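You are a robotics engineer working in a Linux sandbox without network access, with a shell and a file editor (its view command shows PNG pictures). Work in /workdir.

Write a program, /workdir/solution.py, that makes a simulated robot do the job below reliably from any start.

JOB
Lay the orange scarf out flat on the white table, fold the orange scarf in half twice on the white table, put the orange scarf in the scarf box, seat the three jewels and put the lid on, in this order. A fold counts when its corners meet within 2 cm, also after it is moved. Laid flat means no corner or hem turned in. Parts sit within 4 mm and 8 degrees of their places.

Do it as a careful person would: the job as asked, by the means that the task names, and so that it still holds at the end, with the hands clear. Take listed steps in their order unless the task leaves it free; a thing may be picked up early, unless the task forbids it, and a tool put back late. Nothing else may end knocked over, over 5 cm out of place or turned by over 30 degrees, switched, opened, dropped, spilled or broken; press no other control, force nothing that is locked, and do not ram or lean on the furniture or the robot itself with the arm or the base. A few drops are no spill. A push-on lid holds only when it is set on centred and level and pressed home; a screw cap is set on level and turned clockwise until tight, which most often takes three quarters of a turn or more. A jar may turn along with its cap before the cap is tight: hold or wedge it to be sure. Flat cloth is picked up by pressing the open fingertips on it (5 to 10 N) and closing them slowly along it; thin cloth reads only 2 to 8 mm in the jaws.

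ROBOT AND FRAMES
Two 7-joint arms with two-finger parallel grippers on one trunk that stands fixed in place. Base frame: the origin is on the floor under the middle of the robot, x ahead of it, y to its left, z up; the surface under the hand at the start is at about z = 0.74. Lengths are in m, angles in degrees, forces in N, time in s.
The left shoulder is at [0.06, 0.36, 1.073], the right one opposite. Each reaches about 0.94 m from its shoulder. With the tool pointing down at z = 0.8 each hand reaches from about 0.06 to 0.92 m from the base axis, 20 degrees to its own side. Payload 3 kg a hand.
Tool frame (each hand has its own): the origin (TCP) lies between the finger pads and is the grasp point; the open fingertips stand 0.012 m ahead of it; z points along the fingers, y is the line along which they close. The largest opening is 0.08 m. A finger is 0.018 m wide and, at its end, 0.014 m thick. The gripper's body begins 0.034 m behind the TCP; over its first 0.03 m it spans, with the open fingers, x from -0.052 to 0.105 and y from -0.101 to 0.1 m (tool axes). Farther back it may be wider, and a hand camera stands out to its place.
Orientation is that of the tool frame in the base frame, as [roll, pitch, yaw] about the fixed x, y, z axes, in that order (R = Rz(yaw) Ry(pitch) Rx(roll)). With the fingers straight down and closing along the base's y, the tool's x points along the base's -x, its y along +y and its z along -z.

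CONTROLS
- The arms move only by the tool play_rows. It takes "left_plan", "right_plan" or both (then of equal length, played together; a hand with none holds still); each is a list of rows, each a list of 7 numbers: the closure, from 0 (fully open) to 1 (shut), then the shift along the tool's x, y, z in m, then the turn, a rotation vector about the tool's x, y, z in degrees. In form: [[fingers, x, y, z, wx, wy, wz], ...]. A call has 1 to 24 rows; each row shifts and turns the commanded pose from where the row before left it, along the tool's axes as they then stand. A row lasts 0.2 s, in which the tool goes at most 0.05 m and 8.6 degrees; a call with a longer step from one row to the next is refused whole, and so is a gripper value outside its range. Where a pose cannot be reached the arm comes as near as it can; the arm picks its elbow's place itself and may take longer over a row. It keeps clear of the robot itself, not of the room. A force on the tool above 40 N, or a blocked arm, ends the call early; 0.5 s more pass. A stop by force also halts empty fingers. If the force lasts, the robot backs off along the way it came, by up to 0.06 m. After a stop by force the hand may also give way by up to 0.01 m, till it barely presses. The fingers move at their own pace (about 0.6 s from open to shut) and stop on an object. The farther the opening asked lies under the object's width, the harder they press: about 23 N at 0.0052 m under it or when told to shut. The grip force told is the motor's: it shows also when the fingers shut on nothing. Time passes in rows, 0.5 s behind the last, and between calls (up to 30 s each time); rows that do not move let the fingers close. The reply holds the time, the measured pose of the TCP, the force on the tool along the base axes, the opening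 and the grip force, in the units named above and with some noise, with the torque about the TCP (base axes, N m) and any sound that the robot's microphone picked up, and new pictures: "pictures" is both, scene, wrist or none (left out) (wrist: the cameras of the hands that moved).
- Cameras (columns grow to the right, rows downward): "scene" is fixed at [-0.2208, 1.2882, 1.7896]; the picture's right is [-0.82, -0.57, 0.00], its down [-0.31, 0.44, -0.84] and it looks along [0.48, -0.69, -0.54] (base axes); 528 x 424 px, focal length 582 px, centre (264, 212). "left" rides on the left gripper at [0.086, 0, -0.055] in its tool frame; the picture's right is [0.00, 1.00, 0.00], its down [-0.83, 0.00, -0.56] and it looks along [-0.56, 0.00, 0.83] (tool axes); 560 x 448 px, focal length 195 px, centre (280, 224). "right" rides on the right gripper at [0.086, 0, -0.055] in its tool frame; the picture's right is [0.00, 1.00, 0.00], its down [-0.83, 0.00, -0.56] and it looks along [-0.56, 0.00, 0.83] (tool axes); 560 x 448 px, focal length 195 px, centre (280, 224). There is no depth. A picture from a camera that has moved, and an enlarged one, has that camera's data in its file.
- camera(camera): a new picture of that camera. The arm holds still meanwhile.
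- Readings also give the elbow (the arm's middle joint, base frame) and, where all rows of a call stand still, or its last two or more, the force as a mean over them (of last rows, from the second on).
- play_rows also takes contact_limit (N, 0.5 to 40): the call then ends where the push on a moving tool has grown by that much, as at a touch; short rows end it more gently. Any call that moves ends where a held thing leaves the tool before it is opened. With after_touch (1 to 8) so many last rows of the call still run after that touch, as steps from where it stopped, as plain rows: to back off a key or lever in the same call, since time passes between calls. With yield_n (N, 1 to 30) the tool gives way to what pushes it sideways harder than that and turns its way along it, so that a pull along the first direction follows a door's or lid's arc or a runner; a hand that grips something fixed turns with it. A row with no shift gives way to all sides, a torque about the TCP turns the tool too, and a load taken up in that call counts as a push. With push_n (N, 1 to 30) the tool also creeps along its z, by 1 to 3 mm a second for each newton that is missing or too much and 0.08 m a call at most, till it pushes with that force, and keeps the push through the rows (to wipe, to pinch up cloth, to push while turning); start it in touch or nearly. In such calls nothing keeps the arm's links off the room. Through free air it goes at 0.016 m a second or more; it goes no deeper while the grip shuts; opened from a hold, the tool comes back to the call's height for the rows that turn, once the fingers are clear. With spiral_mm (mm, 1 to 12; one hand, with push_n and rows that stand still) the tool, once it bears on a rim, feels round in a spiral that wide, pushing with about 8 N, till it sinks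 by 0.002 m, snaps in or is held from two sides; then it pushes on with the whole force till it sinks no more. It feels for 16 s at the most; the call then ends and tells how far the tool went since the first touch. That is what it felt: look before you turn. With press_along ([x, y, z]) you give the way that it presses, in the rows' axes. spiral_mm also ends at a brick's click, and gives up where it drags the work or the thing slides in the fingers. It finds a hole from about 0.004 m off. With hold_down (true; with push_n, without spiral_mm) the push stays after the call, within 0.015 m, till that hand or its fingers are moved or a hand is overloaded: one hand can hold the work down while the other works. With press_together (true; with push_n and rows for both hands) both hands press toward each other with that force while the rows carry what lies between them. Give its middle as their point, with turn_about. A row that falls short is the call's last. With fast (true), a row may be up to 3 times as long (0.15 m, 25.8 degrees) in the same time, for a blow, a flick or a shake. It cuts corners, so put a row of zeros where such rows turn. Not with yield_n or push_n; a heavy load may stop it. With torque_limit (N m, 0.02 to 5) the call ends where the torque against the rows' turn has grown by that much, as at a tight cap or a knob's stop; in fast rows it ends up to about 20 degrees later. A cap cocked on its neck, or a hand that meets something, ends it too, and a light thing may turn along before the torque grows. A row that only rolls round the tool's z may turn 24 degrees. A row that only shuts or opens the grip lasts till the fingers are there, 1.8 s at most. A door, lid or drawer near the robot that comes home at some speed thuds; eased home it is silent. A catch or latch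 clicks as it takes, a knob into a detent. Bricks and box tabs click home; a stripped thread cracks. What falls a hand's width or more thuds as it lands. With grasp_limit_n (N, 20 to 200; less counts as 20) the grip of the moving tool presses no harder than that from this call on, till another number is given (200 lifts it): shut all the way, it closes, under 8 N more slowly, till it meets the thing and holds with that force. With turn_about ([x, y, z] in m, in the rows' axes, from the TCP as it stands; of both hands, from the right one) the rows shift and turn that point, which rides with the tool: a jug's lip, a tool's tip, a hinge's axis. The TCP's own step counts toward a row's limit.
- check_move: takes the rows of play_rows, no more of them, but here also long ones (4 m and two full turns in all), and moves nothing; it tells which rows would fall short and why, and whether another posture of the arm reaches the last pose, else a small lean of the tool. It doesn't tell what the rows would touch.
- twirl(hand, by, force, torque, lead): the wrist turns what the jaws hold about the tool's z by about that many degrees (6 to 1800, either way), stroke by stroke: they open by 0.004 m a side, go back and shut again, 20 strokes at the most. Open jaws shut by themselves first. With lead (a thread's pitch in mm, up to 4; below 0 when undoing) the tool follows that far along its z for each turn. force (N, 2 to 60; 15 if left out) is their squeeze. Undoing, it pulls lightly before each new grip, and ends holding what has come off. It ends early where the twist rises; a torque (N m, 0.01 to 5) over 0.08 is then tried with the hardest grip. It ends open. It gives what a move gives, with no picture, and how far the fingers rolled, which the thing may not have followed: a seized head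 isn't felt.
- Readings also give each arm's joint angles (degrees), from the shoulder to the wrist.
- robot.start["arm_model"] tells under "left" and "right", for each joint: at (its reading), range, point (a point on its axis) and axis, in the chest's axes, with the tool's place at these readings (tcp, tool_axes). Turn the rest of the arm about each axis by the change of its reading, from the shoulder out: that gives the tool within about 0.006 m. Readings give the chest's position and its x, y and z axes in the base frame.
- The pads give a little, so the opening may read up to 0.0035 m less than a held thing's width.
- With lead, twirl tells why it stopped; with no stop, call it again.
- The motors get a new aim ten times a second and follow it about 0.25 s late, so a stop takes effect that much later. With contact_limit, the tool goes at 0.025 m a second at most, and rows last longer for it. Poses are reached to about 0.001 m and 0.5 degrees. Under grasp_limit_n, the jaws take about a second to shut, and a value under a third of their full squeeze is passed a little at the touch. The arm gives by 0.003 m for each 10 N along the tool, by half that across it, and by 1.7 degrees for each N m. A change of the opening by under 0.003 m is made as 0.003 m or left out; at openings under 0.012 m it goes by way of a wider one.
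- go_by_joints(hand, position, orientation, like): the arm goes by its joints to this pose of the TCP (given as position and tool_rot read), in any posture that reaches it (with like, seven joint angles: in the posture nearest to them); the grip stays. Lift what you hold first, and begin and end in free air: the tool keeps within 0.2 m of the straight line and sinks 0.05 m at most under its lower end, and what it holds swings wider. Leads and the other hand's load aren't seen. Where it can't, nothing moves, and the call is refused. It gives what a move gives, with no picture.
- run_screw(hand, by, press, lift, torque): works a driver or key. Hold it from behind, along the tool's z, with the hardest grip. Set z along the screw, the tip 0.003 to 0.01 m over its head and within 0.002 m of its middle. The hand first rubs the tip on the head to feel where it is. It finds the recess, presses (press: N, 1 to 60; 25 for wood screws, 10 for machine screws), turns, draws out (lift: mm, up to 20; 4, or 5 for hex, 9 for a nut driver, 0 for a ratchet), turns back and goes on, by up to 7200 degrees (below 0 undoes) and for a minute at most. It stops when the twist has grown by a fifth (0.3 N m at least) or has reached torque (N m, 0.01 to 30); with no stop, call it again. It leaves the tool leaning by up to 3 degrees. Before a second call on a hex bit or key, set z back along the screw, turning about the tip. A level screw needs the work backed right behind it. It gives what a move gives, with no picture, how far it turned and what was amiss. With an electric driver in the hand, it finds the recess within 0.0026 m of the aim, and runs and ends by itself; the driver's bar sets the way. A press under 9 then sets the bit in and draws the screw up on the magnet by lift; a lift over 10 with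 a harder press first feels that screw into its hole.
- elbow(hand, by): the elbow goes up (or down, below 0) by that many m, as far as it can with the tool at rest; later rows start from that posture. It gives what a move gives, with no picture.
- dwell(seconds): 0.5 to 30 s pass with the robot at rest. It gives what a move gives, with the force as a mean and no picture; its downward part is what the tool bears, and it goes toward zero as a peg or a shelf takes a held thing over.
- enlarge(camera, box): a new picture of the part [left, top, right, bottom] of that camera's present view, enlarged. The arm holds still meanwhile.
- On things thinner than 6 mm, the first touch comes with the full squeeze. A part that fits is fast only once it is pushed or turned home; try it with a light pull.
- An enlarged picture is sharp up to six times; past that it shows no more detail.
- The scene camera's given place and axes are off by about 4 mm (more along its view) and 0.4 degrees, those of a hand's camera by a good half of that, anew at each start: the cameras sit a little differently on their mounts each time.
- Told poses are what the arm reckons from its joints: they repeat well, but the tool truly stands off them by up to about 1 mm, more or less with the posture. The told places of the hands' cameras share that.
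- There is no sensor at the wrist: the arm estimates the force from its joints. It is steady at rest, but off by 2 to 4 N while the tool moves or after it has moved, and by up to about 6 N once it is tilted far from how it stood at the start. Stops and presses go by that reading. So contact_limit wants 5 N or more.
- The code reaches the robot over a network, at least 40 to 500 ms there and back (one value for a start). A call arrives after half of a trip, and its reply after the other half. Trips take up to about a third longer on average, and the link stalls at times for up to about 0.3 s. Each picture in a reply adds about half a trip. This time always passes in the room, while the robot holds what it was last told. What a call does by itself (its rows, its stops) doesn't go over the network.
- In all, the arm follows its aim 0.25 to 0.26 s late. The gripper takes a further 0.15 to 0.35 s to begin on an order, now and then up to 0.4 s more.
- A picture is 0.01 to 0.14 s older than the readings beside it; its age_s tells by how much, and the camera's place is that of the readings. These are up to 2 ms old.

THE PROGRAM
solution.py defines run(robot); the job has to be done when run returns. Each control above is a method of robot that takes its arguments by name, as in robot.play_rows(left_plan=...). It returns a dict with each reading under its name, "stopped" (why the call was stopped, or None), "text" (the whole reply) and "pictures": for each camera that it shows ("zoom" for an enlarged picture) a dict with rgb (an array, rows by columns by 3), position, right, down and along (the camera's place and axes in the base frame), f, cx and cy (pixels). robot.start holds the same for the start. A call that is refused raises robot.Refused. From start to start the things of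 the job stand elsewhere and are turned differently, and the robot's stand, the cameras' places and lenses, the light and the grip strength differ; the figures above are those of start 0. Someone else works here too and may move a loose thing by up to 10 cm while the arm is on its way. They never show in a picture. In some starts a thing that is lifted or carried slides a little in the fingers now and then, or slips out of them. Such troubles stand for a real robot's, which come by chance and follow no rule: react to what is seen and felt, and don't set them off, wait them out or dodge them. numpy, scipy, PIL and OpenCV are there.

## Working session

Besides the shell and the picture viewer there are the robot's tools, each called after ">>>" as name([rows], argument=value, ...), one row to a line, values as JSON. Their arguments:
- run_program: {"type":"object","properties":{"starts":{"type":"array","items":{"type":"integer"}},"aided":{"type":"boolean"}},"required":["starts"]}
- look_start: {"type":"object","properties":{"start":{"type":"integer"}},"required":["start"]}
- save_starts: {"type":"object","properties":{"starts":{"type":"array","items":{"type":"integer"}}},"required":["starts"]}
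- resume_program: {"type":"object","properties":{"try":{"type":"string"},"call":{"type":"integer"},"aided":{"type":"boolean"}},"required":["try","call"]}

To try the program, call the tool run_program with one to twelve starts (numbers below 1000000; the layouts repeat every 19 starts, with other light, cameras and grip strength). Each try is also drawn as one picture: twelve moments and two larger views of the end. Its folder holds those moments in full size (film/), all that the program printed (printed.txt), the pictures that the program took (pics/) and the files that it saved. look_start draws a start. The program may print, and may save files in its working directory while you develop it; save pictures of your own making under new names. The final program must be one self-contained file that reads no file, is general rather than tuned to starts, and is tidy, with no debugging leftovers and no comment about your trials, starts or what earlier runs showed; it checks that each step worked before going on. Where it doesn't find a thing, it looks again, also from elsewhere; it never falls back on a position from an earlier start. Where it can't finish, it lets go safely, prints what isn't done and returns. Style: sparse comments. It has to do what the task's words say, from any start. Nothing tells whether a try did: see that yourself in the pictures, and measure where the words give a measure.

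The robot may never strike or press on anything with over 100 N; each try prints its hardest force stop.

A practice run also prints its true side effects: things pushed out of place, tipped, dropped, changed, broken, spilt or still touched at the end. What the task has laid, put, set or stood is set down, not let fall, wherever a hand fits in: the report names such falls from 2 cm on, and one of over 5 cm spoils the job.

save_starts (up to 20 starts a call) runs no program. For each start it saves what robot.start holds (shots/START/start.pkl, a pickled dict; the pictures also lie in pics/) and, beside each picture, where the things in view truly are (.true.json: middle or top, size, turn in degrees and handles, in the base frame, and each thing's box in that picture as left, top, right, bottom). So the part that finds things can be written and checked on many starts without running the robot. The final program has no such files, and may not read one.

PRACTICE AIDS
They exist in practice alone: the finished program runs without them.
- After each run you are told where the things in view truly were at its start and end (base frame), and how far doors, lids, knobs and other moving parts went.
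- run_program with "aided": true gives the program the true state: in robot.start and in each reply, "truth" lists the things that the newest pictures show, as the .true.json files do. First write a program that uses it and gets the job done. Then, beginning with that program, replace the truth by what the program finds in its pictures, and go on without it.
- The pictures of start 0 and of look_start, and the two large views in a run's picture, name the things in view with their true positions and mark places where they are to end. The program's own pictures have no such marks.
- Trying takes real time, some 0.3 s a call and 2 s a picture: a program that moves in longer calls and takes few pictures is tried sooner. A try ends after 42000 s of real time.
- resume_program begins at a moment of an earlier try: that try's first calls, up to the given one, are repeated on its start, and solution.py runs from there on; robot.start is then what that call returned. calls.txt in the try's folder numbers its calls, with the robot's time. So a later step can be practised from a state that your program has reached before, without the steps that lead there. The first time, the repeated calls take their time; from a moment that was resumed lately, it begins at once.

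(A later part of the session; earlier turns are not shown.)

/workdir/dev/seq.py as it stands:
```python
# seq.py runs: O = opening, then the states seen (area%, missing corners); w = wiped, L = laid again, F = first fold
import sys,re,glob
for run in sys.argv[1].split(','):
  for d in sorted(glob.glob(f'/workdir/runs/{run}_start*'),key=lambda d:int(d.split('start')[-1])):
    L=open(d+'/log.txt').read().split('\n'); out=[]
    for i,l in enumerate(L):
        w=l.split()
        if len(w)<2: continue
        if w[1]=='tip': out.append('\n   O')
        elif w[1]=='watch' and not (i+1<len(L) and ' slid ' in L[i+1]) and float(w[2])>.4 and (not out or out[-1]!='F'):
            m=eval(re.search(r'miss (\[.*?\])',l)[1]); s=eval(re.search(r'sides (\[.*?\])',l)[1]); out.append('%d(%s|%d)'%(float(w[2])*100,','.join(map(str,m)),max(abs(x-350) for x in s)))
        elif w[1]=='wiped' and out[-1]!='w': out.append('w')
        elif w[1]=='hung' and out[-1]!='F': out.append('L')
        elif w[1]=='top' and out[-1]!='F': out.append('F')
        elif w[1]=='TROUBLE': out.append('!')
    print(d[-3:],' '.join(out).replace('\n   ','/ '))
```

>>> run_program(starts=[139,142,144,145,147,148,151,152,153,154,155,156], aided=true)

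```text
start 139: the program ran to its end; ended at 964 s after 423 calls; force stops 0; side effects: none; picture: runs/050_start139/film.png
truly, at the start (base frame, m): orange scarf middle [0.591, 0.027, 0.761], its own corners [[0.593, 0.132, 0.742], [0.668, 0.067, 0.741], [0.482, -0.017, 0.741], [0.601, 0.079, 0.789]], 21% lying open; white table top [0.635, 0.04, 0.74], turned 0.0 degrees; scarf box inside top [0.626, 0.367, 0.744], turned 91.0 degrees; scarf box middle [0.626, 0.395, 0.763], turned 1.0 degrees; scarf box lid middle [0.66, -0.38, 0.761], turned -145.0 degrees; scarf ring middle [0.507, 0.072, 0.752], turned -174.0 degrees; round brooch middle [0.579, -0.145, 0.749], turned 126.0 degrees; square brooch middle [0.471, -0.164, 0.749], turned -178.0 degrees
truly, at the end (base frame, m): orange scarf middle [0.618, 0.378, 0.747], its own corners [[0.534, 0.464, 0.746], [0.535, 0.455, 0.749], [0.531, 0.464, 0.745], [0.533, 0.461, 0.746]], 26% lying open; white table top [0.635, 0.04, 0.74], turned 0.0 degrees; scarf box inside top [0.626, 0.368, 0.744], turned 91.0 degrees; scarf box middle [0.625, 0.396, 0.763], turned 1.0 degrees; scarf box lid middle [0.627, 0.396, 0.789], turned -179.0 degrees; scarf ring middle [0.555, 0.503, 0.768], turned 85.0 degrees

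start 142: the program ran to its end; ended at 967 s after 460 calls; force stops 0; side effects: none; picture: runs/050_start142/film.png
truly, at the start (base frame, m): orange scarf middle [0.586, 0.075, 0.762], its own corners [[0.602, 0.199, 0.741], [0.679, 0.111, 0.741], [0.544, 0.047, 0.765], [0.608, 0.141, 0.78]], 19% lying open; white table top [0.635, 0.09, 0.74], turned 0.0 degrees; scarf box inside top [0.599, 0.387, 0.744], turned 5.0 degrees; scarf box middle [0.626, 0.389, 0.763], turned -85.0 degrees; scarf box lid middle [0.661, -0.293, 0.761], turned 94.0 degrees; scarf ring middle [0.509, 0.12, 0.752], turned -118.0 degrees; round brooch middle [0.478, -0.457, 0.749], turned -90.0 degrees; square brooch middle [0.647, 0.023, 0.749], turned 83.0 degrees
truly, at the end (base frame, m): orange scarf middle [0.595, 0.386, 0.749], its own corners [[0.516, 0.476, 0.745], [0.522, 0.47, 0.746], [0.511, 0.473, 0.749], [0.509, 0.465, 0.754]], 26% lying open; white table top [0.635, 0.09, 0.74], turned 0.0 degrees; scarf box inside top [0.6, 0.386, 0.744], turned 5.0 degrees; scarf box middle [0.628, 0.389, 0.763], turned -85.0 degrees; scarf box lid middle [0.628, 0.388, 0.789], turned -85.0 degrees; scarf ring middle [0.729, 0.466, 0.768], turned -132.0 degrees

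start 144: the program ran to its end; ended at 1393 s after 574 calls; force stops 3, the hardest at 40 N; side effects: none; picture: runs/050_start144/film.png
truly, at the start (base frame, m): orange scarf middle [0.616, 0.0, 0.763], its own corners [[0.624, 0.125, 0.741], [0.702, 0.049, 0.741], [0.566, -0.035, 0.75], [0.618, 0.042, 0.793]], 20% lying open; white table top [0.685, 0.04, 0.74], turned 0.0 degrees; scarf box inside top [0.755, 0.299, 0.744], turned 159.0 degrees; scarf box middle [0.729, 0.309, 0.763], turned 69.0 degrees; scarf box lid middle [0.637, -0.392, 0.761], turned 172.0 degrees; scarf ring middle [0.507, -0.147, 0.752], turned -154.0 degrees; round brooch middle [0.461, -0.45, 0.749], turned -79.0 degrees; square brooch middle [0.46, -0.202, 0.749], turned 79.0 degrees
truly, at the end (base frame, m): orange scarf middle [0.762, 0.293, 0.748], its own corners [[0.65, 0.253, 0.747], [0.662, 0.251, 0.761], [0.649, 0.256, 0.754], [0.654, 0.258, 0.752]], 26% lying open; white table top [0.685, 0.04, 0.74], turned 0.0 degrees; scarf box inside top [0.755, 0.3, 0.744], turned 159.0 degrees; scarf box middle [0.729, 0.31, 0.763], turned 69.0 degrees; scarf box lid middle [0.729, 0.31, 0.789], turned 69.0 degrees

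start 145: the program ran to its end; ended at 1186 s after 549 calls; force stops 0; side effects: none; picture: runs/050_start145/film.png
truly, at the start (base frame, m): orange scarf middle [0.566, -0.1, 0.763], its own corners [[0.574, 0.025, 0.741], [0.652, -0.051, 0.741], [0.516, -0.135, 0.75], [0.568, -0.058, 0.793]], 20% lying open; white table top [0.635, -0.06, 0.74], turned 0.0 degrees; scarf box inside top [0.659, 0.209, 0.744], turned 11.0 degrees; scarf box middle [0.686, 0.214, 0.763], turned -79.0 degrees; scarf box lid middle [0.688, -0.461, 0.761], turned -30.0 degrees; scarf ring middle [0.459, -0.026, 0.752], turned 102.0 degrees; round brooch middle [0.44, -0.128, 0.749], turned 3.0 degrees; square brooch middle [0.425, -0.219, 0.749], turned -38.0 degrees
truly, at the end (base frame, m): orange scarf middle [0.657, 0.21, 0.75], its own corners [[0.555, 0.279, 0.745], [0.569, 0.285, 0.745], [0.56, 0.282, 0.747], [0.57, 0.275, 0.763]], 25% lying open; white table top [0.635, -0.06, 0.74], turned 0.0 degrees; scarf box inside top [0.659, 0.209, 0.744], turned 11.0 degrees; scarf box middle [0.686, 0.214, 0.763], turned -79.0 degrees; scarf box lid middle [0.687, 0.214, 0.789], turned 101.0 degrees; scarf ring middle [0.779, 0.3, 0.768], turned 173.0 degrees; round brooch middle [0.792, 0.233, 0.77], turned 35.0 degrees

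start 147: the program ran to its end; ended at 801 s after 369 calls; force stops 0; side effects: none; picture: runs/050_start147/film.png
truly, at the start (base frame, m): orange scarf middle [0.616, 0.0, 0.763], its own corners [[0.624, 0.125, 0.741], [0.702, 0.049, 0.741], [0.566, -0.035, 0.75], [0.618, 0.042, 0.793]], 20% lying open; white table top [0.685, 0.04, 0.74], turned 0.0 degrees; scarf box inside top [0.653, 0.327, 0.744], turned 78.0 degrees; scarf box middle [0.658, 0.355, 0.763], turned -12.0 degrees; scarf box lid middle [0.684, -0.401, 0.761], turned 107.0 degrees; scarf ring middle [0.5, -0.076, 0.752], turned -1.0 degrees; round brooch middle [0.466, -0.394, 0.749], turned 135.0 degrees; square brooch middle [0.558, -0.163, 0.749], turned 65.0 degrees
truly, at the end (base frame, m): orange scarf middle [0.656, 0.322, 0.749], its own corners [[0.548, 0.264, 0.746], [0.558, 0.27, 0.756], [0.547, 0.267, 0.748], [0.553, 0.27, 0.746]], 25% lying open; white table top [0.685, 0.04, 0.74], turned 0.0 degrees; scarf box inside top [0.655, 0.329, 0.744], turned 79.0 degrees; scarf box middle [0.66, 0.357, 0.763], turned -11.0 degrees; scarf box lid middle [0.659, 0.357, 0.789], turned -11.0 degrees; scarf ring middle [0.616, 0.477, 0.768], turned -90.0 degrees; square brooch middle [0.748, 0.45, 0.77], turned 169.0 degrees

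start 148: the program ran to its end; ended at 1071 s after 478 calls; force stops 1, the hardest at 40 N; side effects: none; picture: runs/050_start148/film.png
truly, at the start (base frame, m): orange scarf middle [0.566, 0.05, 0.763], its own corners [[0.574, 0.175, 0.741], [0.652, 0.099, 0.741], [0.516, 0.015, 0.75], [0.568, 0.092, 0.793]], 20% lying open; white table top [0.635, 0.09, 0.74], turned 0.0 degrees; scarf box inside top [0.652, 0.372, 0.744], turned -157.0 degrees; scarf box middle [0.626, 0.361, 0.763], turned 113.0 degrees; scarf box lid middle [0.661, -0.229, 0.761], turned 97.0 degrees; scarf ring middle [0.412, -0.158, 0.752], turned -131.0 degrees; round brooch middle [0.507, -0.418, 0.749], turned -106.0 degrees; square brooch middle [0.44, -0.063, 0.749], turned -128.0 degrees
truly, at the end (base frame, m): orange scarf middle [0.642, 0.373, 0.747], its own corners [[0.533, 0.425, 0.75], [0.533, 0.413, 0.748], [0.529, 0.416, 0.746], [0.541, 0.414, 0.758]], 26% lying open; white table top [0.635, 0.09, 0.74], turned 0.0 degrees; scarf box inside top [0.652, 0.373, 0.744], turned -157.0 degrees; scarf box middle [0.627, 0.362, 0.763], turned 113.0 degrees; scarf box lid middle [0.626, 0.362, 0.789], turned -67.0 degrees

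start 151: the program ran to its end; ended at 1347 s after 702 calls; force stops 1, the hardest at 40 N; side effects: none; picture: runs/050_start151/film.png
truly, at the start (base frame, m): orange scarf middle [0.611, -0.062, 0.764], its own corners [[0.577, 0.056, 0.741], [0.673, 0.013, 0.741], [0.588, -0.11, 0.766], [0.572, -0.019, 0.774]], 18% lying open; white table top [0.635, -0.01, 0.74], turned 0.0 degrees; scarf box inside top [0.576, 0.335, 0.744], turned -112.0 degrees; scarf box middle [0.566, 0.309, 0.763], turned 158.0 degrees; scarf box lid middle [0.647, -0.459, 0.761], turned -71.0 degrees; scarf ring middle [0.466, -0.08, 0.752], turned 25.0 degrees; round brooch middle [0.532, -0.261, 0.749], turned 111.0 degrees; square brooch middle [0.449, -0.241, 0.749], turned -67.0 degrees
truly, at the end (base frame, m): orange scarf middle [0.571, 0.329, 0.747], its own corners [[0.455, 0.291, 0.751], [0.465, 0.285, 0.754], [0.458, 0.29, 0.746], [0.48, 0.294, 0.746]], 26% lying open; white table top [0.635, -0.01, 0.74], turned 0.0 degrees; scarf box inside top [0.576, 0.335, 0.744], turned -112.0 degrees; scarf box middle [0.566, 0.309, 0.763], turned 158.0 degrees; scarf box lid middle [0.647, -0.459, 0.761], turned -71.0 degrees; scarf ring middle [0.454, 0.528, 0.752], turned 23.0 degrees; round brooch middle [0.528, 0.549, 0.749], turned 106.0 degrees; square brooch middle [0.448, 0.475, 0.749], turned 53.0 degrees

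start 152: the program ran to its end; ended at 1154 s after 447 calls; force stops 0; side effects: none; picture: runs/050_start152/film.png
truly, at the start (base frame, m): orange scarf middle [0.652, 0.003, 0.756], its own corners [[0.654, 0.109, 0.741], [0.726, 0.046, 0.741], [0.629, -0.033, 0.773], [0.673, 0.074, 0.767]], 25% lying open; white table top [0.685, 0.04, 0.74], turned 0.0 degrees; scarf box inside top [0.602, 0.358, 0.744], turned -65.0 degrees; scarf box middle [0.614, 0.333, 0.763], turned -155.0 degrees; scarf box lid middle [0.762, -0.361, 0.761], turned 109.0 degrees; scarf ring middle [0.499, -0.017, 0.752], turned -67.0 degrees; round brooch middle [0.484, -0.106, 0.749], turned -86.0 degrees; square brooch middle [0.507, -0.329, 0.749], turned 110.0 degrees
truly, at the end (base frame, m): orange scarf middle [0.598, 0.36, 0.748], its own corners [[0.481, 0.397, 0.748], [0.487, 0.388, 0.753], [0.483, 0.395, 0.751], [0.487, 0.397, 0.75]], 26% lying open; white table top [0.685, 0.04, 0.74], turned 0.0 degrees; scarf box inside top [0.603, 0.358, 0.744], turned -65.0 degrees; scarf box middle [0.615, 0.333, 0.763], turned -155.0 degrees; scarf box lid middle [0.614, 0.332, 0.789], turned 25.0 degrees; scarf ring middle [0.722, 0.263, 0.768], turned -145.0 degrees; round brooch middle [0.662, 0.235, 0.77], turned -156.0 degrees

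start 153: the program ran to its end; ended at 1878 s after 933 calls; force stops 0; side effects: scarf ring is still touched; picture: runs/050_start153/film.png
truly, at the start (base frame, m): orange scarf middle [0.543, 0.06, 0.764], its own corners [[0.542, 0.173, 0.741], [0.622, 0.086, 0.741], [0.506, 0.031, 0.765], [0.564, 0.115, 0.782]], 19% lying open; white table top [0.635, 0.09, 0.74], turned 0.0 degrees; scarf box inside top [0.688, 0.38, 0.744], turned -8.0 degrees; scarf box middle [0.716, 0.376, 0.763], turned -98.0 degrees; scarf box lid middle [0.68, -0.291, 0.761], turned -72.0 degrees; scarf ring middle [0.416, 0.143, 0.752], turned 15.0 degrees; round brooch middle [0.462, -0.359, 0.749], turned -123.0 degrees; square brooch middle [0.429, 0.007, 0.749], turned 51.0 degrees
truly, at the end (base frame, m): orange scarf middle [0.681, 0.379, 0.747], its own corners [[0.579, 0.313, 0.747], [0.587, 0.311, 0.749], [0.581, 0.309, 0.745], [0.583, 0.318, 0.746]], 26% lying open; white table top [0.635, 0.09, 0.74], turned 0.0 degrees; scarf box inside top [0.697, 0.387, 0.744], turned -13.0 degrees; scarf box middle [0.724, 0.381, 0.763], turned -103.0 degrees; scarf box lid middle [0.687, -0.333, 0.761], turned -78.0 degrees; scarf ring middle [0.45, 0.477, 0.839], turned 169.0 degrees; round brooch middle [0.462, -0.359, 0.749], turned -123.0 degrees; square brooch middle [0.447, 0.388, 0.749], turned 52.0 degrees

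start 154: the program ran to its end; ended at 901 s after 448 calls; force stops 0; side effects: none; picture: runs/050_start154/film.png
truly, at the start (base frame, m): orange scarf middle [0.553, 0.088, 0.762], its own corners [[0.536, 0.191, 0.741], [0.618, 0.127, 0.741], [0.529, 0.06, 0.761], [0.563, 0.158, 0.783]], 20% lying open; white table top [0.635, 0.09, 0.74], turned 0.0 degrees; scarf box inside top [0.71, 0.357, 0.744], turned 139.0 degrees; scarf box middle [0.689, 0.376, 0.763], turned 49.0 degrees; scarf box lid middle [0.732, -0.268, 0.761], turned 92.0 degrees; scarf ring middle [0.54, -0.116, 0.752], turned -127.0 degrees; round brooch middle [0.49, -0.31, 0.749], turned -172.0 degrees; square brooch middle [0.463, -0.427, 0.749], turned 36.0 degrees
truly, at the end (base frame, m): orange scarf middle [0.702, 0.35, 0.747], its own corners [[0.579, 0.344, 0.745], [0.59, 0.346, 0.758], [0.58, 0.352, 0.747], [0.586, 0.352, 0.746]], 26% lying open; white table top [0.635, 0.09, 0.74], turned 0.0 degrees; scarf box inside top [0.711, 0.358, 0.744], turned 139.0 degrees; scarf box middle [0.689, 0.376, 0.763], turned 49.0 degrees; scarf box lid middle [0.69, 0.377, 0.789], turned -131.0 degrees; scarf ring middle [0.563, 0.396, 0.768], turned -169.0 degrees

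start 155: the program ran to its end; ended at 867 s after 414 calls; force stops 0; side effects: none; picture: runs/050_start155/film.png
truly, at the start (base frame, m): orange scarf middle [0.571, 0.078, 0.762], its own corners [[0.575, 0.215, 0.741], [0.647, 0.096, 0.741], [0.532, 0.054, 0.784], [0.6, 0.14, 0.762]], 20% lying open; white table top [0.635, 0.04, 0.74], turned 0.0 degrees; scarf box inside top [0.702, 0.424, 0.744], turned -102.0 degrees; scarf box middle [0.696, 0.397, 0.763], turned 168.0 degrees; scarf box lid middle [0.733, -0.389, 0.761], turned 85.0 degrees; scarf ring middle [0.629, -0.106, 0.752], turned -32.0 degrees; round brooch middle [0.599, -0.174, 0.749], turned -112.0 degrees; square brooch middle [0.44, -0.221, 0.749], turned -44.0 degrees
truly, at the end (base frame, m): orange scarf middle [0.698, 0.415, 0.748], its own corners [[0.589, 0.362, 0.755], [0.598, 0.363, 0.753], [0.591, 0.358, 0.745], [0.594, 0.361, 0.746]], 26% lying open; white table top [0.635, 0.04, 0.74], turned 0.0 degrees; scarf box inside top [0.703, 0.424, 0.744], turned -102.0 degrees; scarf box middle [0.697, 0.397, 0.763], turned 168.0 degrees; scarf box lid middle [0.696, 0.397, 0.789], turned -13.0 degrees; scarf ring middle [0.74, 0.277, 0.768], turned 26.0 degrees; round brooch middle [0.674, 0.292, 0.77], turned 154.0 degrees

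start 156: the program ran to its end; ended at 912 s after 431 calls; force stops 0; side effects: none; picture: runs/050_start156/film.png
truly, at the start (base frame, m): orange scarf middle [0.623, -0.068, 0.763], its own corners [[0.599, 0.03, 0.741], [0.697, -0.021, 0.741], [0.637, -0.115, 0.763], [0.63, -0.011, 0.787]], 21% lying open; white table top [0.635, -0.06, 0.74], turned 0.0 degrees; scarf box inside top [0.694, 0.276, 0.744], turned 84.0 degrees; scarf box middle [0.697, 0.304, 0.763], turned -6.0 degrees; scarf box lid middle [0.673, -0.494, 0.761], turned -119.0 degrees; round brooch middle [0.414, -0.364, 0.749], turned -45.0 degrees; square brooch middle [0.525, -0.24, 0.749], turned -16.0 degrees
truly, at the end (base frame, m): orange scarf middle [0.687, 0.285, 0.747], its own corners [[0.62, 0.385, 0.75], [0.625, 0.375, 0.75], [0.61, 0.38, 0.745], [0.618, 0.381, 0.745]], 26% lying open; white table top [0.635, -0.06, 0.74], turned 0.0 degrees; scarf box inside top [0.697, 0.277, 0.744], turned 83.0 degrees; scarf box middle [0.7, 0.305, 0.763], turned -7.0 degrees; scarf box lid middle [0.7, 0.305, 0.789], turned 173.0 degrees; square brooch middle [0.782, 0.404, 0.77], turned -97.0 degrees
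```

```bash
cd /workdir; python3 dev/seq.py 050; python3 dev/lay4.py 050; python3 dev/flatq.py 050; grep -H "TROUBLE\|CAP\|CRASH" runs/050_*/log.txt | sed 's/runs.050_start//; s/log.txt://' | cut -c1-200
```

```text
139 / O ! / O 92(16,14,3,5|39) w 92(19,7,0,4|47) L ! 100(11,3,3,1|8) w 101(4,2,4,0|5) F w 51(4,2,3,3|175) F w L w
142 / O 49(101,30,1,2|216) / O 89(1,5,0,21|74) w 89(2,5,0,23|73) L 101(0,1,7,6|4) w 101(0,1,7,5|4) F w 51(2,3,4,0|177) F w L w ! ! !
144 / O 51(37,38,17,20|328) / O 45(31,20,6,1|159) / O ! 42(1,48,2,1|173) / O 84(6,26,0,26|92) w 80(1,4,0,21|90) / O 79(1,13,0,34|123) L 97(0,4,13,13|17) w 97(0,4,13,7|13) F w 50(4,5,1,0|180) F w L w
145 / O ! 47(70,0,0,19|217) / O 74(9,0,0,25|112) L 96(0,16,23,3|33) w 97(0,34,6,5|13) / O 84(10,4,0,19|100) w 85(11,3,0,19|98) L 101(0,0,6,6|5) w 101(0,0,5,2|4) F w 51(8,3,5,0|177) F w !
147 / O 82(24,7,0,18|105) w 82(25,5,0,17|105) L 100(0,2,4,10|6) w 101(0,1,2,6|6) F w 51(6,7,1,1|175) F w L w
148 ! / O ! / O ! / O 88(14,11,4,17|74) w 89(16,12,7,19|70) L 100(5,3,0,5|7) w 101(5,2,0,4|3) F w 51(8,2,0,2|176) F w L w !
151 ! ! / O 52(0,2,30,0|154) / O 84(16,18,11,21|71) w 86(15,13,11,21|73) L 100(2,11,1,4|3) w 100(3,8,0,4|1) F w 51(7,1,0,3|179) F w L w ! ! ! ! ! ! ! ! ! ! ! ! ! ! ! ! ! ! ! ! ! !
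152 / O 79(11,5,8,6|82) / O 72(1,0,0,22|135) / O 72(25,4,25,19|124) L 99(0,1,7,8|6) w 102(0,1,6,2|7) F w 51(3,5,0,0|177) F w L w
153 / O ! ! 90(14,17,10,1|60) w 90(15,18,12,2|59) L 100(2,4,3,0|5) w 100(4,4,2,0|4) F w 51(8,2,1,0|175) F w L w ! ! ! ! ! ! ! ! ! ! ! ! ! ! ! ! ! ! ! ! !
154 ! / O ! / O ! 78(26,13,0,25|131) L 100(2,1,7,8|4) w 100(2,1,8,2|2) F w 51(4,5,3,0|176) F w L w ! ! !
155 ! ! / O ! 92(7,4,0,19|63) w 92(7,5,0,19|64) L 100(0,2,5,7|6) w 100(0,1,3,3|7) F w 51(6,5,2,3|175) F w L w
156 / O 49(23,3331,7,23|3391) / O 91(13,16,1,8|64) w 91(13,17,1,8|63) L 100(5,3,0,6|6) w 100(6,1,0,0|2) F w 51(4,4,0,1|178) F w L w
050_139 | fold2 -2,-1/4,1/-5,0 | wiped -2,-1/4,1/-4,0 | box -4,-2/-2,-3/-10,-3 | end -3,-2/-1,-3/-9,-4
050_142 | fold2 -5,-5/2,3/-5,0 | wiped -5,-5/2,3/-5,0 | box -7,-7/-4,1/-12,0 | end -7,-5/-3,5/-10,9
050_144 | fold2 -3,-3/6,2/-3,-3 | wiped -2,-2/7,2/-2,-2 | box -2,-5/2,-2/-12,-3 | end -2,-5/2,-2/-12,-2
050_145 | fold2 5,-13/7,-1/-3,-16 | wiped 5,-13/7,-1/-3,-16 | box 2,-15/2,-5/-8,-15 | end 3,-14/2,-4/-7,-13
050_147 | fold2 -3,-4/4,-1/-3,-9 | wiped -3,-4/5,-1/-1,-7 | box -4,-7/2,-3/-8,-8 | end -4,-7/2,-3/-8,-8
050_148 | fold2 -3,-1/10,-3/-1,-7 | wiped -2,-1/11,-3/1,-6 | box -3,-3/7,-6/-6,-10 | end -3,-3/7,-6/-6,-10
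050_151 | fold2 -18,-13/9,1/-2,2 | wiped -18,-13/9,1/-2,2 | box -19,-12/3,0/-8,2 | end -19,-12/3,0/-8,2
050_152 | fold2 -2,-4/4,0/1,-1 | wiped -2,-4/4,0/2,-1 | box -3,-6/-2,-1/-11,-2 | end -3,-6/-2,-1/-10,-2
050_153 | fold2 -1,-8/4,-1/0,-3 | wiped -1,-8/4,-1/0,-3 | box -1,-10/4,-5/-6,-4 | end -1,-10/3,-5/-6,-4
050_154 | fold2 2,-9/9,-4/-1,-9 | wiped 2,-9/10,-4/-1,-7 | box 1,-11/6,-7/-6,-9 | end 1,-11/6,-7/-6,-9
050_155 | fold2 -2,-3/7,-2/1,-6 | wiped -2,-3/7,-2/1,-6 | box -2,-5/3,-3/-6,-6 | end -3,-5/2,-4/-6,-6
050_156 | fold2 1,-5/10,-3/0,-11 | wiped 1,-5/10,-3/0,-11 | box 2,-8/7,-9/-4,-16 | end 2,-8/6,-9/-3,-15
fold2 mean [[-2.6, -5.8], [6.3, -0.7], [-1.8, -5.2]] sd [[5.3, 4.0], [2.6, 2.1], [2.0, 5.1]]
wiped mean [[-2.4, -5.7], [6.7, -0.7], [-1.2, -4.8]] sd [[5.3, 4.0], [2.8, 2.1], [2.0, 5.0]]
box mean [[-3.3, -7.5], [2.3, -3.6], [-8.0, -6.0]] sd [[5.4, 3.6], [3.4, 2.9], [2.5, 5.4]]
end mean [[-3.2, -7.3], [2.3, -3.3], [-7.6, -5.2]] sd [[5.4, 3.5], [2.9, 3.5], [2.4, 6.4]]
050_139   540 miss [4, 2, 4, 0] true 1,1,z1 -0,-7,z3 2,6,z2 -1,-5,z8 0.99
050_142   470 miss [0, 1, 7, 5] true -0,-0,z6 0,-4,z8 3,10,z1 -1,-9,z1 0.98
050_144   930 miss [0, 4, 13, 7] true -0,-0,z8 -5,-14,z11 -0,-0,z4 -6,-9,z1 0.94
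050_145   742 miss [0, 0, 5, 2] true 8,0,z1 -0,-1,z5 4,0,z1 -7,-6,z5 0.96
050_147   374 miss [2, 4, 4, 5] true 1,0,z-10 -6,-1,z-5 9,0,z4 -0,-3,z1 0.98
050_148   595 miss [5, 2, 0, 4] true 1,1,z1 -0,-0,z1 1,5,z7 -12,-16,z1 0.99
050_151   574 miss [3, 8, 0, 4] true 0,0,z1 -7,-9,z17 0,12,z2 -0,-12,z3 0.97
050_152   647 miss [0, 1, 6, 2] true 4,3,z2 -0,-0,z1 3,2,z3 -0,-0,z5 1.0
050_153   417 miss [4, 4, 2, 0] true -0,12,z1 0,-12,z2 2,-0,z1 -1,-2,z7 0.98
050_154   381 miss [2, 1, 8, 2] true 4,2,z1 -1,-0,z1 5,0,z4 -9,-2,z1 0.97
050_155   450 miss [0, 1, 3, 3] true 0,0,z8 -0,-4,z2 3,3,z1 -2,-0,z5 0.97
050_156   487 miss [6, 1, 0, 0] true 0,12,z5 -1,-10,z2 0,0,z5 -1,-6,z10 0.97
139/  135|7 TROUBLE the pinch is too thick to be safe ['run', 'fold_and_pack', 'lay_flat', 'open_out', 'pick_up'] {'left': [0.605, 0.145, 0.775, -47.3, 0.0, 0.0], 'right': [0.359, -0.6, 1.048, 0.101, 
139/  433|36 TROUBLE a hand did not reach its pose ['run', 'fold_and_pack', 'lay_flat', 'lay_again', 'slip_out', 'play'] {'left': [0.4, 0.177, 0.774, -83.83, 0.122, 34.9], 'right': [0.407, -0.141, 0.7
142/  754|78 TROUBLE stopped in row 4 (right hand): the held thing left the tool; the commanded pose is now the measured one ['run', 'seat', 'bring_to_left', 'move', 'set_down', 'lower', 'play'] {'lef
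142/  784|79 TROUBLE stopped in row 4 (left hand): the held thing left the tool; the commanded pose is now the measured one ['run', 'seat', 'insert', 'carry', 'play'] {'left': [0.589, 0.121, 0.822, -3
142/  905|86 TROUBLE stopped in row 4 (left hand): the held thing left the tool; the commanded pose is now the measured one ['run', 'close_box', 'take_lid', 'grip', 'play'] {'left': [0.521, -0.002, 0.
144/  480|54 TROUBLE stopped in row 2 (right hand): the force on the tool passed its limit at 40 N (the readings are from after the stop) (hand on the other arm); the commanded pose is now the measure
145/  122|8 TROUBLE stopped in row 1 (right hand): the held thing left the tool; the commanded pose is now the measured one ['clear_with_right', 'move', 'set_down', 'carry', 'play'] {'left': [0.54, 0.
145/ 1020|107 TROUBLE stopped in row 3 (left hand): the held thing left the tool; the commanded pose is now the measured one ['run', 'seat', 'insert', 'carry', 'play'] {'left': [0.58, 0.067, 0.826, -3
148/   78|3 TROUBLE the ring was missed ['run', 'fold_and_pack', 'clear_with_left', 'move', 'take_jewel', 'grip'] {'left': [0.413, -0.158, 0.765, -70.699, 0.1, 0.3], 'right': [0.359, -0.6, 1.049, -0.1
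148/  133|6 TROUBLE the pinch is too thick to be safe ['run', 'fold_and_pack', 'lay_flat', 'open_out', 'pick_up'] {'left': [0.488, -0.052, 0.775, 33.8, 0.0, -0.0], 'right': [0.361, -0.6, 1.05, -0.1, 0
148/  262|24 TROUBLE the second corner was not pinched ['run', 'fold_and_pack', 'lay_flat', 'open_out', 'take_apex'] {'left': [0.542, 0.089, 1.101, 0.1, -0.1, -0.2], 'right': [0.432, -0.18, 0.78, 51.8
148/  925|92 TROUBLE stopped in row 6 (left hand): the held thing left the tool; the commanded pose is now the measured one ['run', 'seat', 'insert', 'carry', 'play'] {'left': [0.524, 0.169, 0.823, -1
151/   73|3 TROUBLE stopped in row 21 (left hand): the held thing left the tool; the commanded pose is now the measured one ['run', 'fold_and_pack', 'clear_with_left', 'move', 'set_down', 'carry', 'pl
151/  105|4 TROUBLE stopped in row 1 (left hand): the held thing left the tool; the commanded pose is now the measured one ['run', 'fold_and_pack', 'clear_with_left', 'move', 'set_down', 'carry', 'pla
151/  803|76 TROUBLE the ring was not found ['run', 'seat', 'bring_to_left'] {'left': [0.567, 0.308, 1.0, -22.3, -0.1, 0.0], 'right': [0.362, -0.599, 1.051, 0.2, -0.1, -0.1]} {'left': 0.0797, 'right':
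151/  828|77 TROUBLE the fingers met something above the ring ['run', 'seat', 'take_jewel', 'grip'] {'left': [0.449, 0.471, 0.776, 0.8, 0.2, 0.0], 'right': [0.361, -0.597, 1.049, -0.2, 0.0, 0.0]} {'le
151/  853|78 TROUBLE the fingers met something above the ring ['run', 'seat', 'take_jewel', 'grip'] {'left': [0.449, 0.471, 0.776, 0.5, 0.0, 0.1], 'right': [0.362, -0.599, 1.05, -0.2, 0.0, 0.0]} {'lef
151/  879|79 TROUBLE the fingers met something above the ring ['run', 'seat', 'take_jewel', 'grip'] {'left': [0.449, 0.471, 0.776, 1.099, -0.4, 0.2], 'right': [0.362, -0.599, 1.05, -0.2, 0.0, 0.0]} {'
151/  904|80 TROUBLE the fingers met something above the ring ['run', 'seat', 'take_jewel', 'grip'] {'left': [0.449, 0.471, 0.776, 1.2, 0.0, 0.3], 'right': [0.362, -0.599, 1.05, -0.2, 0.0, 0.0]} {'lef
151/  929|81 TROUBLE the fingers met something above the ring ['run', 'seat', 'take_jewel', 'grip'] {'left': [0.45, 0.471, 0.776, 0.8, 0.1, 0.2], 'right': [0.362, -0.6, 1.048, -0.2, 0.0, 0.0]} {'left'
151/  954|82 TROUBLE the fingers met something above the ring ['run', 'seat', 'take_jewel', 'grip'] {'left': [0.449, 0.471, 0.776, 0.8, 0.1, 0.0], 'right': [0.362, -0.6, 1.051, -0.2, 0.0, 0.0]} {'left
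151/  979|83 TROUBLE the fingers met something above the ring ['run', 'seat', 'take_jewel', 'grip'] {'left': [0.448, 0.471, 0.776, 1.0, 0.0, -0.1], 'right': [0.361, -0.6, 1.05, -0.2, 0.0, 0.0]} {'left
151/ 1004|84 TROUBLE the fingers met something above the ring ['run', 'seat', 'take_jewel', 'grip'] {'left': [0.449, 0.471, 0.776, 0.998, -0.3, 0.3], 'right': [0.36, -0.601, 1.049, -0.2, 0.0, 0.0]} {'
151/ 1026|85 TROUBLE the fingers met something above the ring ['run', 'seat', 'take_jewel', 'grip'] {'left': [0.45, 0.471, 0.776, 0.5, 0.2, 0.1], 'right': [0.361, -0.6, 1.049, -0.2, 0.0, 0.0]} {'left'
151/ 1052|85 TROUBLE the fingers met something above the ring ['run', 'seat', 'take_jewel', 'grip'] {'left': [0.45, 0.472, 0.776, 0.798, -0.2, 0.5], 'right': [0.36, -0.601, 1.05, -0.2, 0.0, 0.0]} {'le
151/ 1078|86 TROUBLE the ring was missed ['run', 'seat', 'take_jewel', 'grip'] {'left': [0.449, 0.471, 0.764, 0.9, 0.0, -0.2], 'right': [0.361, -0.6, 1.05, -0.1, 0.0, 0.0]} {'left': 0.0378, 'right': 0
151/ 1104|87 TROUBLE the ring was missed ['run', 'seat', 'take_jewel', 'grip'] {'left': [0.45, 0.471, 0.765, 1.101, 0.1, 0.4], 'right': [0.361, -0.601, 1.051, -0.1, 0.0, 0.0]} {'left': 0.0378, 'right'
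151/ 1131|88 TROUBLE the ring was missed ['run', 'seat', 'take_jewel', 'grip'] {'left': [0.449, 0.472, 0.765, 0.8, 0.2, 0.0], 'right': [0.36, -0.601, 1.051, -0.1, 0.0, 0.0]} {'left': 0.0378, 'right': 
151/ 1158|89 TROUBLE the ring was missed ['run', 'seat', 'take_jewel', 'grip'] {'left': [0.45, 0.472, 0.765, 0.899, -0.3, 0.1], 'right': [0.361, -0.599, 1.051, 0.3, 0.1, -0.2]} {'left': 0.0378, 'right
151/ 1184|90 TROUBLE the ring was missed ['run', 'seat', 'take_jewel', 'grip'] {'left': [0.45, 0.472, 0.764, 1.3, 0.0, 0.0], 'right': [0.361, -0.599, 1.051, -0.1, 0.0, 0.0]} {'left': 0.0378, 'right': 
151/ 1210|91 TROUBLE the ring was missed ['run', 'seat', 'take_jewel', 'grip'] {'left': [0.45, 0.472, 0.764, 1.0, -0.2, 0.0], 'right': [0.361, -0.599, 1.05, -0.1, 0.0, 0.0]} {'left': 0.0378, 'right': 
151/ 1237|92 TROUBLE the ring was missed ['run', 'seat', 'take_jewel', 'grip'] {'left': [0.449, 0.474, 0.765, 0.901, 0.2, 0.2], 'right': [0.362, -0.599, 1.05, -0.1, 0.0, 0.0]} {'left': 0.0378, 'right'
151/ 1262|93 TROUBLE the ring was missed ['run', 'seat', 'take_jewel', 'grip'] {'left': [0.449, 0.475, 0.765, 1.1, 0.2, 0.1], 'right': [0.362, -0.601, 1.049, -0.1, 0.0, 0.0]} {'left': 0.0378, 'right':
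151/ 1287|94 TROUBLE the ring was missed ['run', 'seat', 'take_jewel', 'grip'] {'left': [0.449, 0.474, 0.765, 1.501, -0.3, -0.1], 'right': [0.361, -0.601, 1.049, 0.0, 0.0, 0.1]} {'left': 0.0378, 'righ
151/ 1314|95 TROUBLE the ring was missed ['run', 'seat', 'take_jewel', 'grip'] {'left': [0.449, 0.475, 0.765, 1.4, 0.0, -0.3], 'right': [0.362, -0.599, 1.051, 0.0, 0.0, 0.1]} {'left': 0.0378, 'right':
151/ 1340|95 TROUBLE the ring was missed ['run', 'seat', 'take_jewel', 'grip'] {'left': [0.449, 0.474, 0.765, 1.3, -0.2, -0.1], 'right': [0.361, -0.6, 1.051, 0.1, 0.0, 0.1]} {'left': 0.0378, 'right': 
153/  112|8 TROUBLE stopped in row 3 (right hand): the held thing left the tool; the commanded pose is now the measured one ['clear_with_right', 'move', 'set_down', 'carry', 'play'] {'left': [0.539, 0
153/  132|10 TROUBLE stopped in row 5 (right hand): the held thing left the tool; the commanded pose is now the measured one ['clear_with_right', 'move', 'take_lid', 'grip', 'play'] {'left': [0.539, 0
153/  658|63 TROUBLE stopped in row 6 (left hand): the held thing left the tool; the commanded pose is now the measured one ['run', 'seat', 'insert', 'carry', 'play'] {'left': [0.652, 0.452, 0.827, -3
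153/  681|64 TROUBLE the ring was missed ['run', 'seat', 'take_jewel', 'grip'] {'left': [0.539, 0.414, 0.765, -8.101, -0.3, 0.1], 'right': [0.36, -0.599, 1.05, 0.1, 0.0, 0.1]} {'left': 0.0323, 'right'
153/  706|66 TROUBLE the ring was missed ['run', 'seat', 'take_jewel', 'grip'] {'left': [0.539, 0.413, 0.765, -8.3, -0.2, 0.1], 'right': [0.36, -0.6, 1.051, -0.1, 0.0, 0.0]} {'left': 0.0323, 'right': 
153/  731|67 TROUBLE the ring was missed ['run', 'seat', 'take_jewel', 'grip'] {'left': [0.539, 0.411, 0.766, -8.901, 0.1, -0.4], 'right': [0.361, -0.599, 1.051, -0.1, 0.0, 0.0]} {'left': 0.0321, 'rig
153/  759|68 TROUBLE stopped in row 4 (left hand): the held thing left the tool; the commanded pose is now the measured one ['run', 'seat', 'take_jewel', 'grip', 'play'] {'left': [0.539, 0.41, 0.827, 
153/  784|70 TROUBLE stopped in row 4 (left hand): the held thing left the tool; the commanded pose is now the measured one ['run', 'seat', 'take_jewel', 'grip', 'play'] {'left': [0.54, 0.346, 0.827, 
153/  842|76 TROUBLE the ring is not seated ['run', 'seat'] {'left': [0.832, 0.431, 0.815, -7.1, 0.0, -0.0], 'right': [0.36, -0.6, 1.05, -0.1, 0.0, 0.0]} {'left': 0.0027, 'right': 0.08}
153/  920|84 TROUBLE the ring is not seated ['run', 'seat'] {'left': [0.833, 0.426, 0.817, -8.098, -0.3, -0.4], 'right': [0.361, -0.6, 1.051, -0.1, 0.0, 0.0]} {'left': 0.0029, 'right': 0.08}
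153/  999|90 TROUBLE the ring is not seated ['run', 'seat'] {'left': [0.836, 0.423, 0.816, -8.999, 0.1, 0.3], 'right': [0.36, -0.599, 1.05, -0.1, 0.0, 0.0]} {'left': 0.0027, 'right': 0.08}
153/ 1083|98 TROUBLE the ring is not seated ['run', 'seat'] {'left': [0.837, 0.426, 0.814, -10.0, -0.1, -0.2], 'right': [0.361, -0.6, 1.05, -0.1, 0.0, 0.0]} {'left': 0.0025, 'right': 0.08}
153/ 1160|106 TROUBLE the ring is not seated ['run', 'seat'] {'left': [0.838, 0.428, 0.816, -10.199, 0.3, 0.2], 'right': [0.36, -0.601, 1.049, -0.1, 0.0, 0.0]} {'left': 0.0027, 'right': 0.08}
153/ 1188|107 TROUBLE stopped in row 4 (left hand): the held thing left the tool; the commanded pose is now the measured one ['run', 'seat', 'bring_to_left', 'move', 'take_jewel', 'grip', 'play'] {'le
153/ 1261|114 TROUBLE the ring did not go into its place ['run', 'seat', 'insert'] {'left': [0.838, 0.428, 0.795, -10.295, 0.6, 0.5], 'right': [0.361, -0.6, 1.05, -0.1, 0.0, 0.0]} {'left': 0.0229, 'ri
153/ 1330|122 TROUBLE the ring is not seated ['run', 'seat'] {'left': [0.833, 0.426, 0.815, -10.3, 0.1, 0.0], 'right': [0.362, -0.599, 1.05, -0.1, 0.0, 0.0]} {'left': 0.0025, 'right': 0.08}
153/ 1412|128 TROUBLE the ring is not seated ['run', 'seat'] {'left': [0.835, 0.428, 0.815, -10.8, 0.4, 0.0], 'right': [0.362, -0.6, 1.05, -0.1, 0.0, 0.0]} {'left': 0.0029, 'right': 0.08}
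153/ 1493|138 TROUBLE the ring is not seated ['run', 'seat'] {'left': [0.838, 0.43, 0.815, -11.299, -0.1, -0.3], 'right': [0.362, -0.598, 1.05, -0.1, 0.0, 0.0]} {'left': 0.0024, 'right': 0.08}
153/ 1572|146 TROUBLE the ring is not seated ['run', 'seat'] {'left': [0.836, 0.429, 0.815, -11.7, -0.1, 0.1], 'right': [0.362, -0.599, 1.05, -0.1, 0.0, 0.0]} {'left': 0.0029, 'right': 0.08}
153/ 1657|153 TROUBLE the ring is not seated ['run', 'seat'] {'left': [0.841, 0.424, 0.814, -12.3, 0.2, -0.0], 'right': [0.361, -0.601, 1.049, -0.1, 0.0, 0.0]} {'left': 0.0029, 'right': 0.08}
153/ 1735|161 TROUBLE the ring is not seated ['run', 'seat'] {'left': [0.844, 0.423, 0.816, -12.9, 0.0, 0.2], 'right': [0.36, -0.6, 1.05, -0.1, 0.0, 0.0]} {'left': 0.0029, 'right': 0.08}
153/ 1818|168 TROUBLE the ring is not seated ['run', 'seat'] {'left': [0.844, 0.422, 0.816, -12.7, -0.1, 0.1], 'right': [0.362, -0.599, 1.05, -0.1, 0.0, 0.0]} {'left': 0.0029, 'right': 0.08}
153/ 1846|169 TROUBLE stopped in row 4 (left hand): the held thing left the tool; the commanded pose is now the measured one ['run', 'seat', 'bring_to_left', 'move', 'take_jewel', 'grip', 'play'] {'le
153/ 1878|170 CAP
154/   51|2 TROUBLE stopped in row 4 (left hand): the held thing left the tool; the commanded pose is now the measured one ['run', 'fold_and_pack', 'clear_with_left', 'move', 'set_down', 'lower', 'pla
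154/   86|4 TROUBLE the pinch is too thick to be safe ['run', 'fold_and_pack', 'lay_flat', 'open_out', 'pick_up'] {'left': [0.553, 0.203, 0.775, -57.2, 0.0, 0.0], 'right': [0.36, -0.6, 1.05, 0.0, 0.2,
154/  145|10 TROUBLE the lid was missed ['clear_with_right', 'move', 'take_lid', 'grip'] {'left': [0.54, 0.45, 1.36, -1.5, 0.0, 0.0], 'right': [0.73, -0.268, 0.777, 91.0, 0.0, 0.3]} {'left': 0.0036, '
154/  679|59 TROUBLE stopped in row 5 (left hand): the held thing left the tool; the commanded pose is now the measured one ['run', 'seat', 'take_jewel', 'grip', 'play'] {'left': [0.52, -0.004, 0.822,
154/  710|61 TROUBLE stopped in row 5 (left hand): the held thing left the tool; the commanded pose is now the measured one ['run', 'seat', 'insert', 'carry', 'play'] {'left': [0.557, 0.179, 0.822, -4
154/  769|64 TROUBLE stopped in row 5 (right hand): the held thing left the tool; the commanded pose is now the measured one ['run', 'seat', 'bring_to_left', 'move', 'take_jewel', 'grip', 'play'] {'le
155/   52|2 TROUBLE stopped in row 6 (left hand): the held thing left the tool; the commanded pose is now the measured one ['run', 'fold_and_pack', 'clear_with_left', 'move', 'set_down', 'carry', 'pla
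155/  101|4 TROUBLE stopped in row 1 (left hand): the held thing left the tool; the commanded pose is now the measured one ['run', 'fold_and_pack', 'clear_with_left', 'move', 'set_down', 'carry', 'pla
155/  186|11 TROUBLE stopped in row 5 (right hand): the held thing left the tool; the commanded pose is now the measured one ['clear_with_right', 'move', 'take_jewel', 'grip', 'play'] {'left': [0.54, 
```

```bash
cd /workdir; for d in runs/050_*; do echo ${d: -3} $(grep " touch " $d/log.txt | sed "s/.*touch //; s/'left': /L/; s/'right': /R/; s/[{}, ]//g; s/\[/(/; s/\]/)/" | sed 's/(.*//'); done; grep -h "unrolled" -A1 runs/050_*/log.txt | cut -c1-230
```

```text
139 Lnp.float64 Lnp.float64 Lnp.float64 Lnp.float64 Lnp.float64 Lnp.float64 Lnp.float64 Lnp.float64 Rnp.float64 Lnp.float64 Lnp.float64
142 Lnp.float64 Lnp.float64 Lnp.float64 Lnp.float64 Rnp.float64 Lnp.float64 Lnp.float64
144 Lnp.float64 Lnp.float64 Lnp.float64 Lnp.float64 Lnp.float64 Rnp.float64 Lnp.float64 Lnp.float64
145 Lnp.float64 Lnp.float64 Lnp.float64 Lnp.float64 Lnp.float64 Lnp.float64 Lnp.float64 Rnp.float64 Lnp.float64
147 Lnp.float64 Lnp.float64 Lnp.float64 Lnp.float64 Lnp.float64 Rnp.float64 Lnp.float64 Lnp.float64
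148 Lnp.float64 Lnp.float64 Lnp.float64 Lnp.float64 Lnp.float64 Lnp.float64 Rnp.float64 Lnp.float64 Lnp.float64
151 Lnp.float64 Lnp.float64 Lnp.float64 Lnp.float64 Lnp.float64 Lnp.float64 Rnp.float64 Lnp.float64 Lnp.float64
152 Lnp.float64 Lnp.float64 Lnp.float64 Rnp.float64 Lnp.float64 Lnp.float64
153 Lnp.float64 Lnp.float64 Lnp.float64 Lnp.float64 Lnp.float64 Rnp.float64 Lnp.float64 Lnp.float64
154 Lnp.float64 Lnp.float64 Lnp.float64 Rnp.float64 Lnp.float64 Lnp.float64
155 Lnp.float64 Lnp.float64 Lnp.float64 Lnp.float64 Rnp.float64 Lnp.float64 Lnp.float64
156 Lnp.float64 Lnp.float64 Lnp.float64 Lnp.float64 Lnp.float64 Lnp.float64 Rnp.float64 Lnp.float64 Lnp.float64
```

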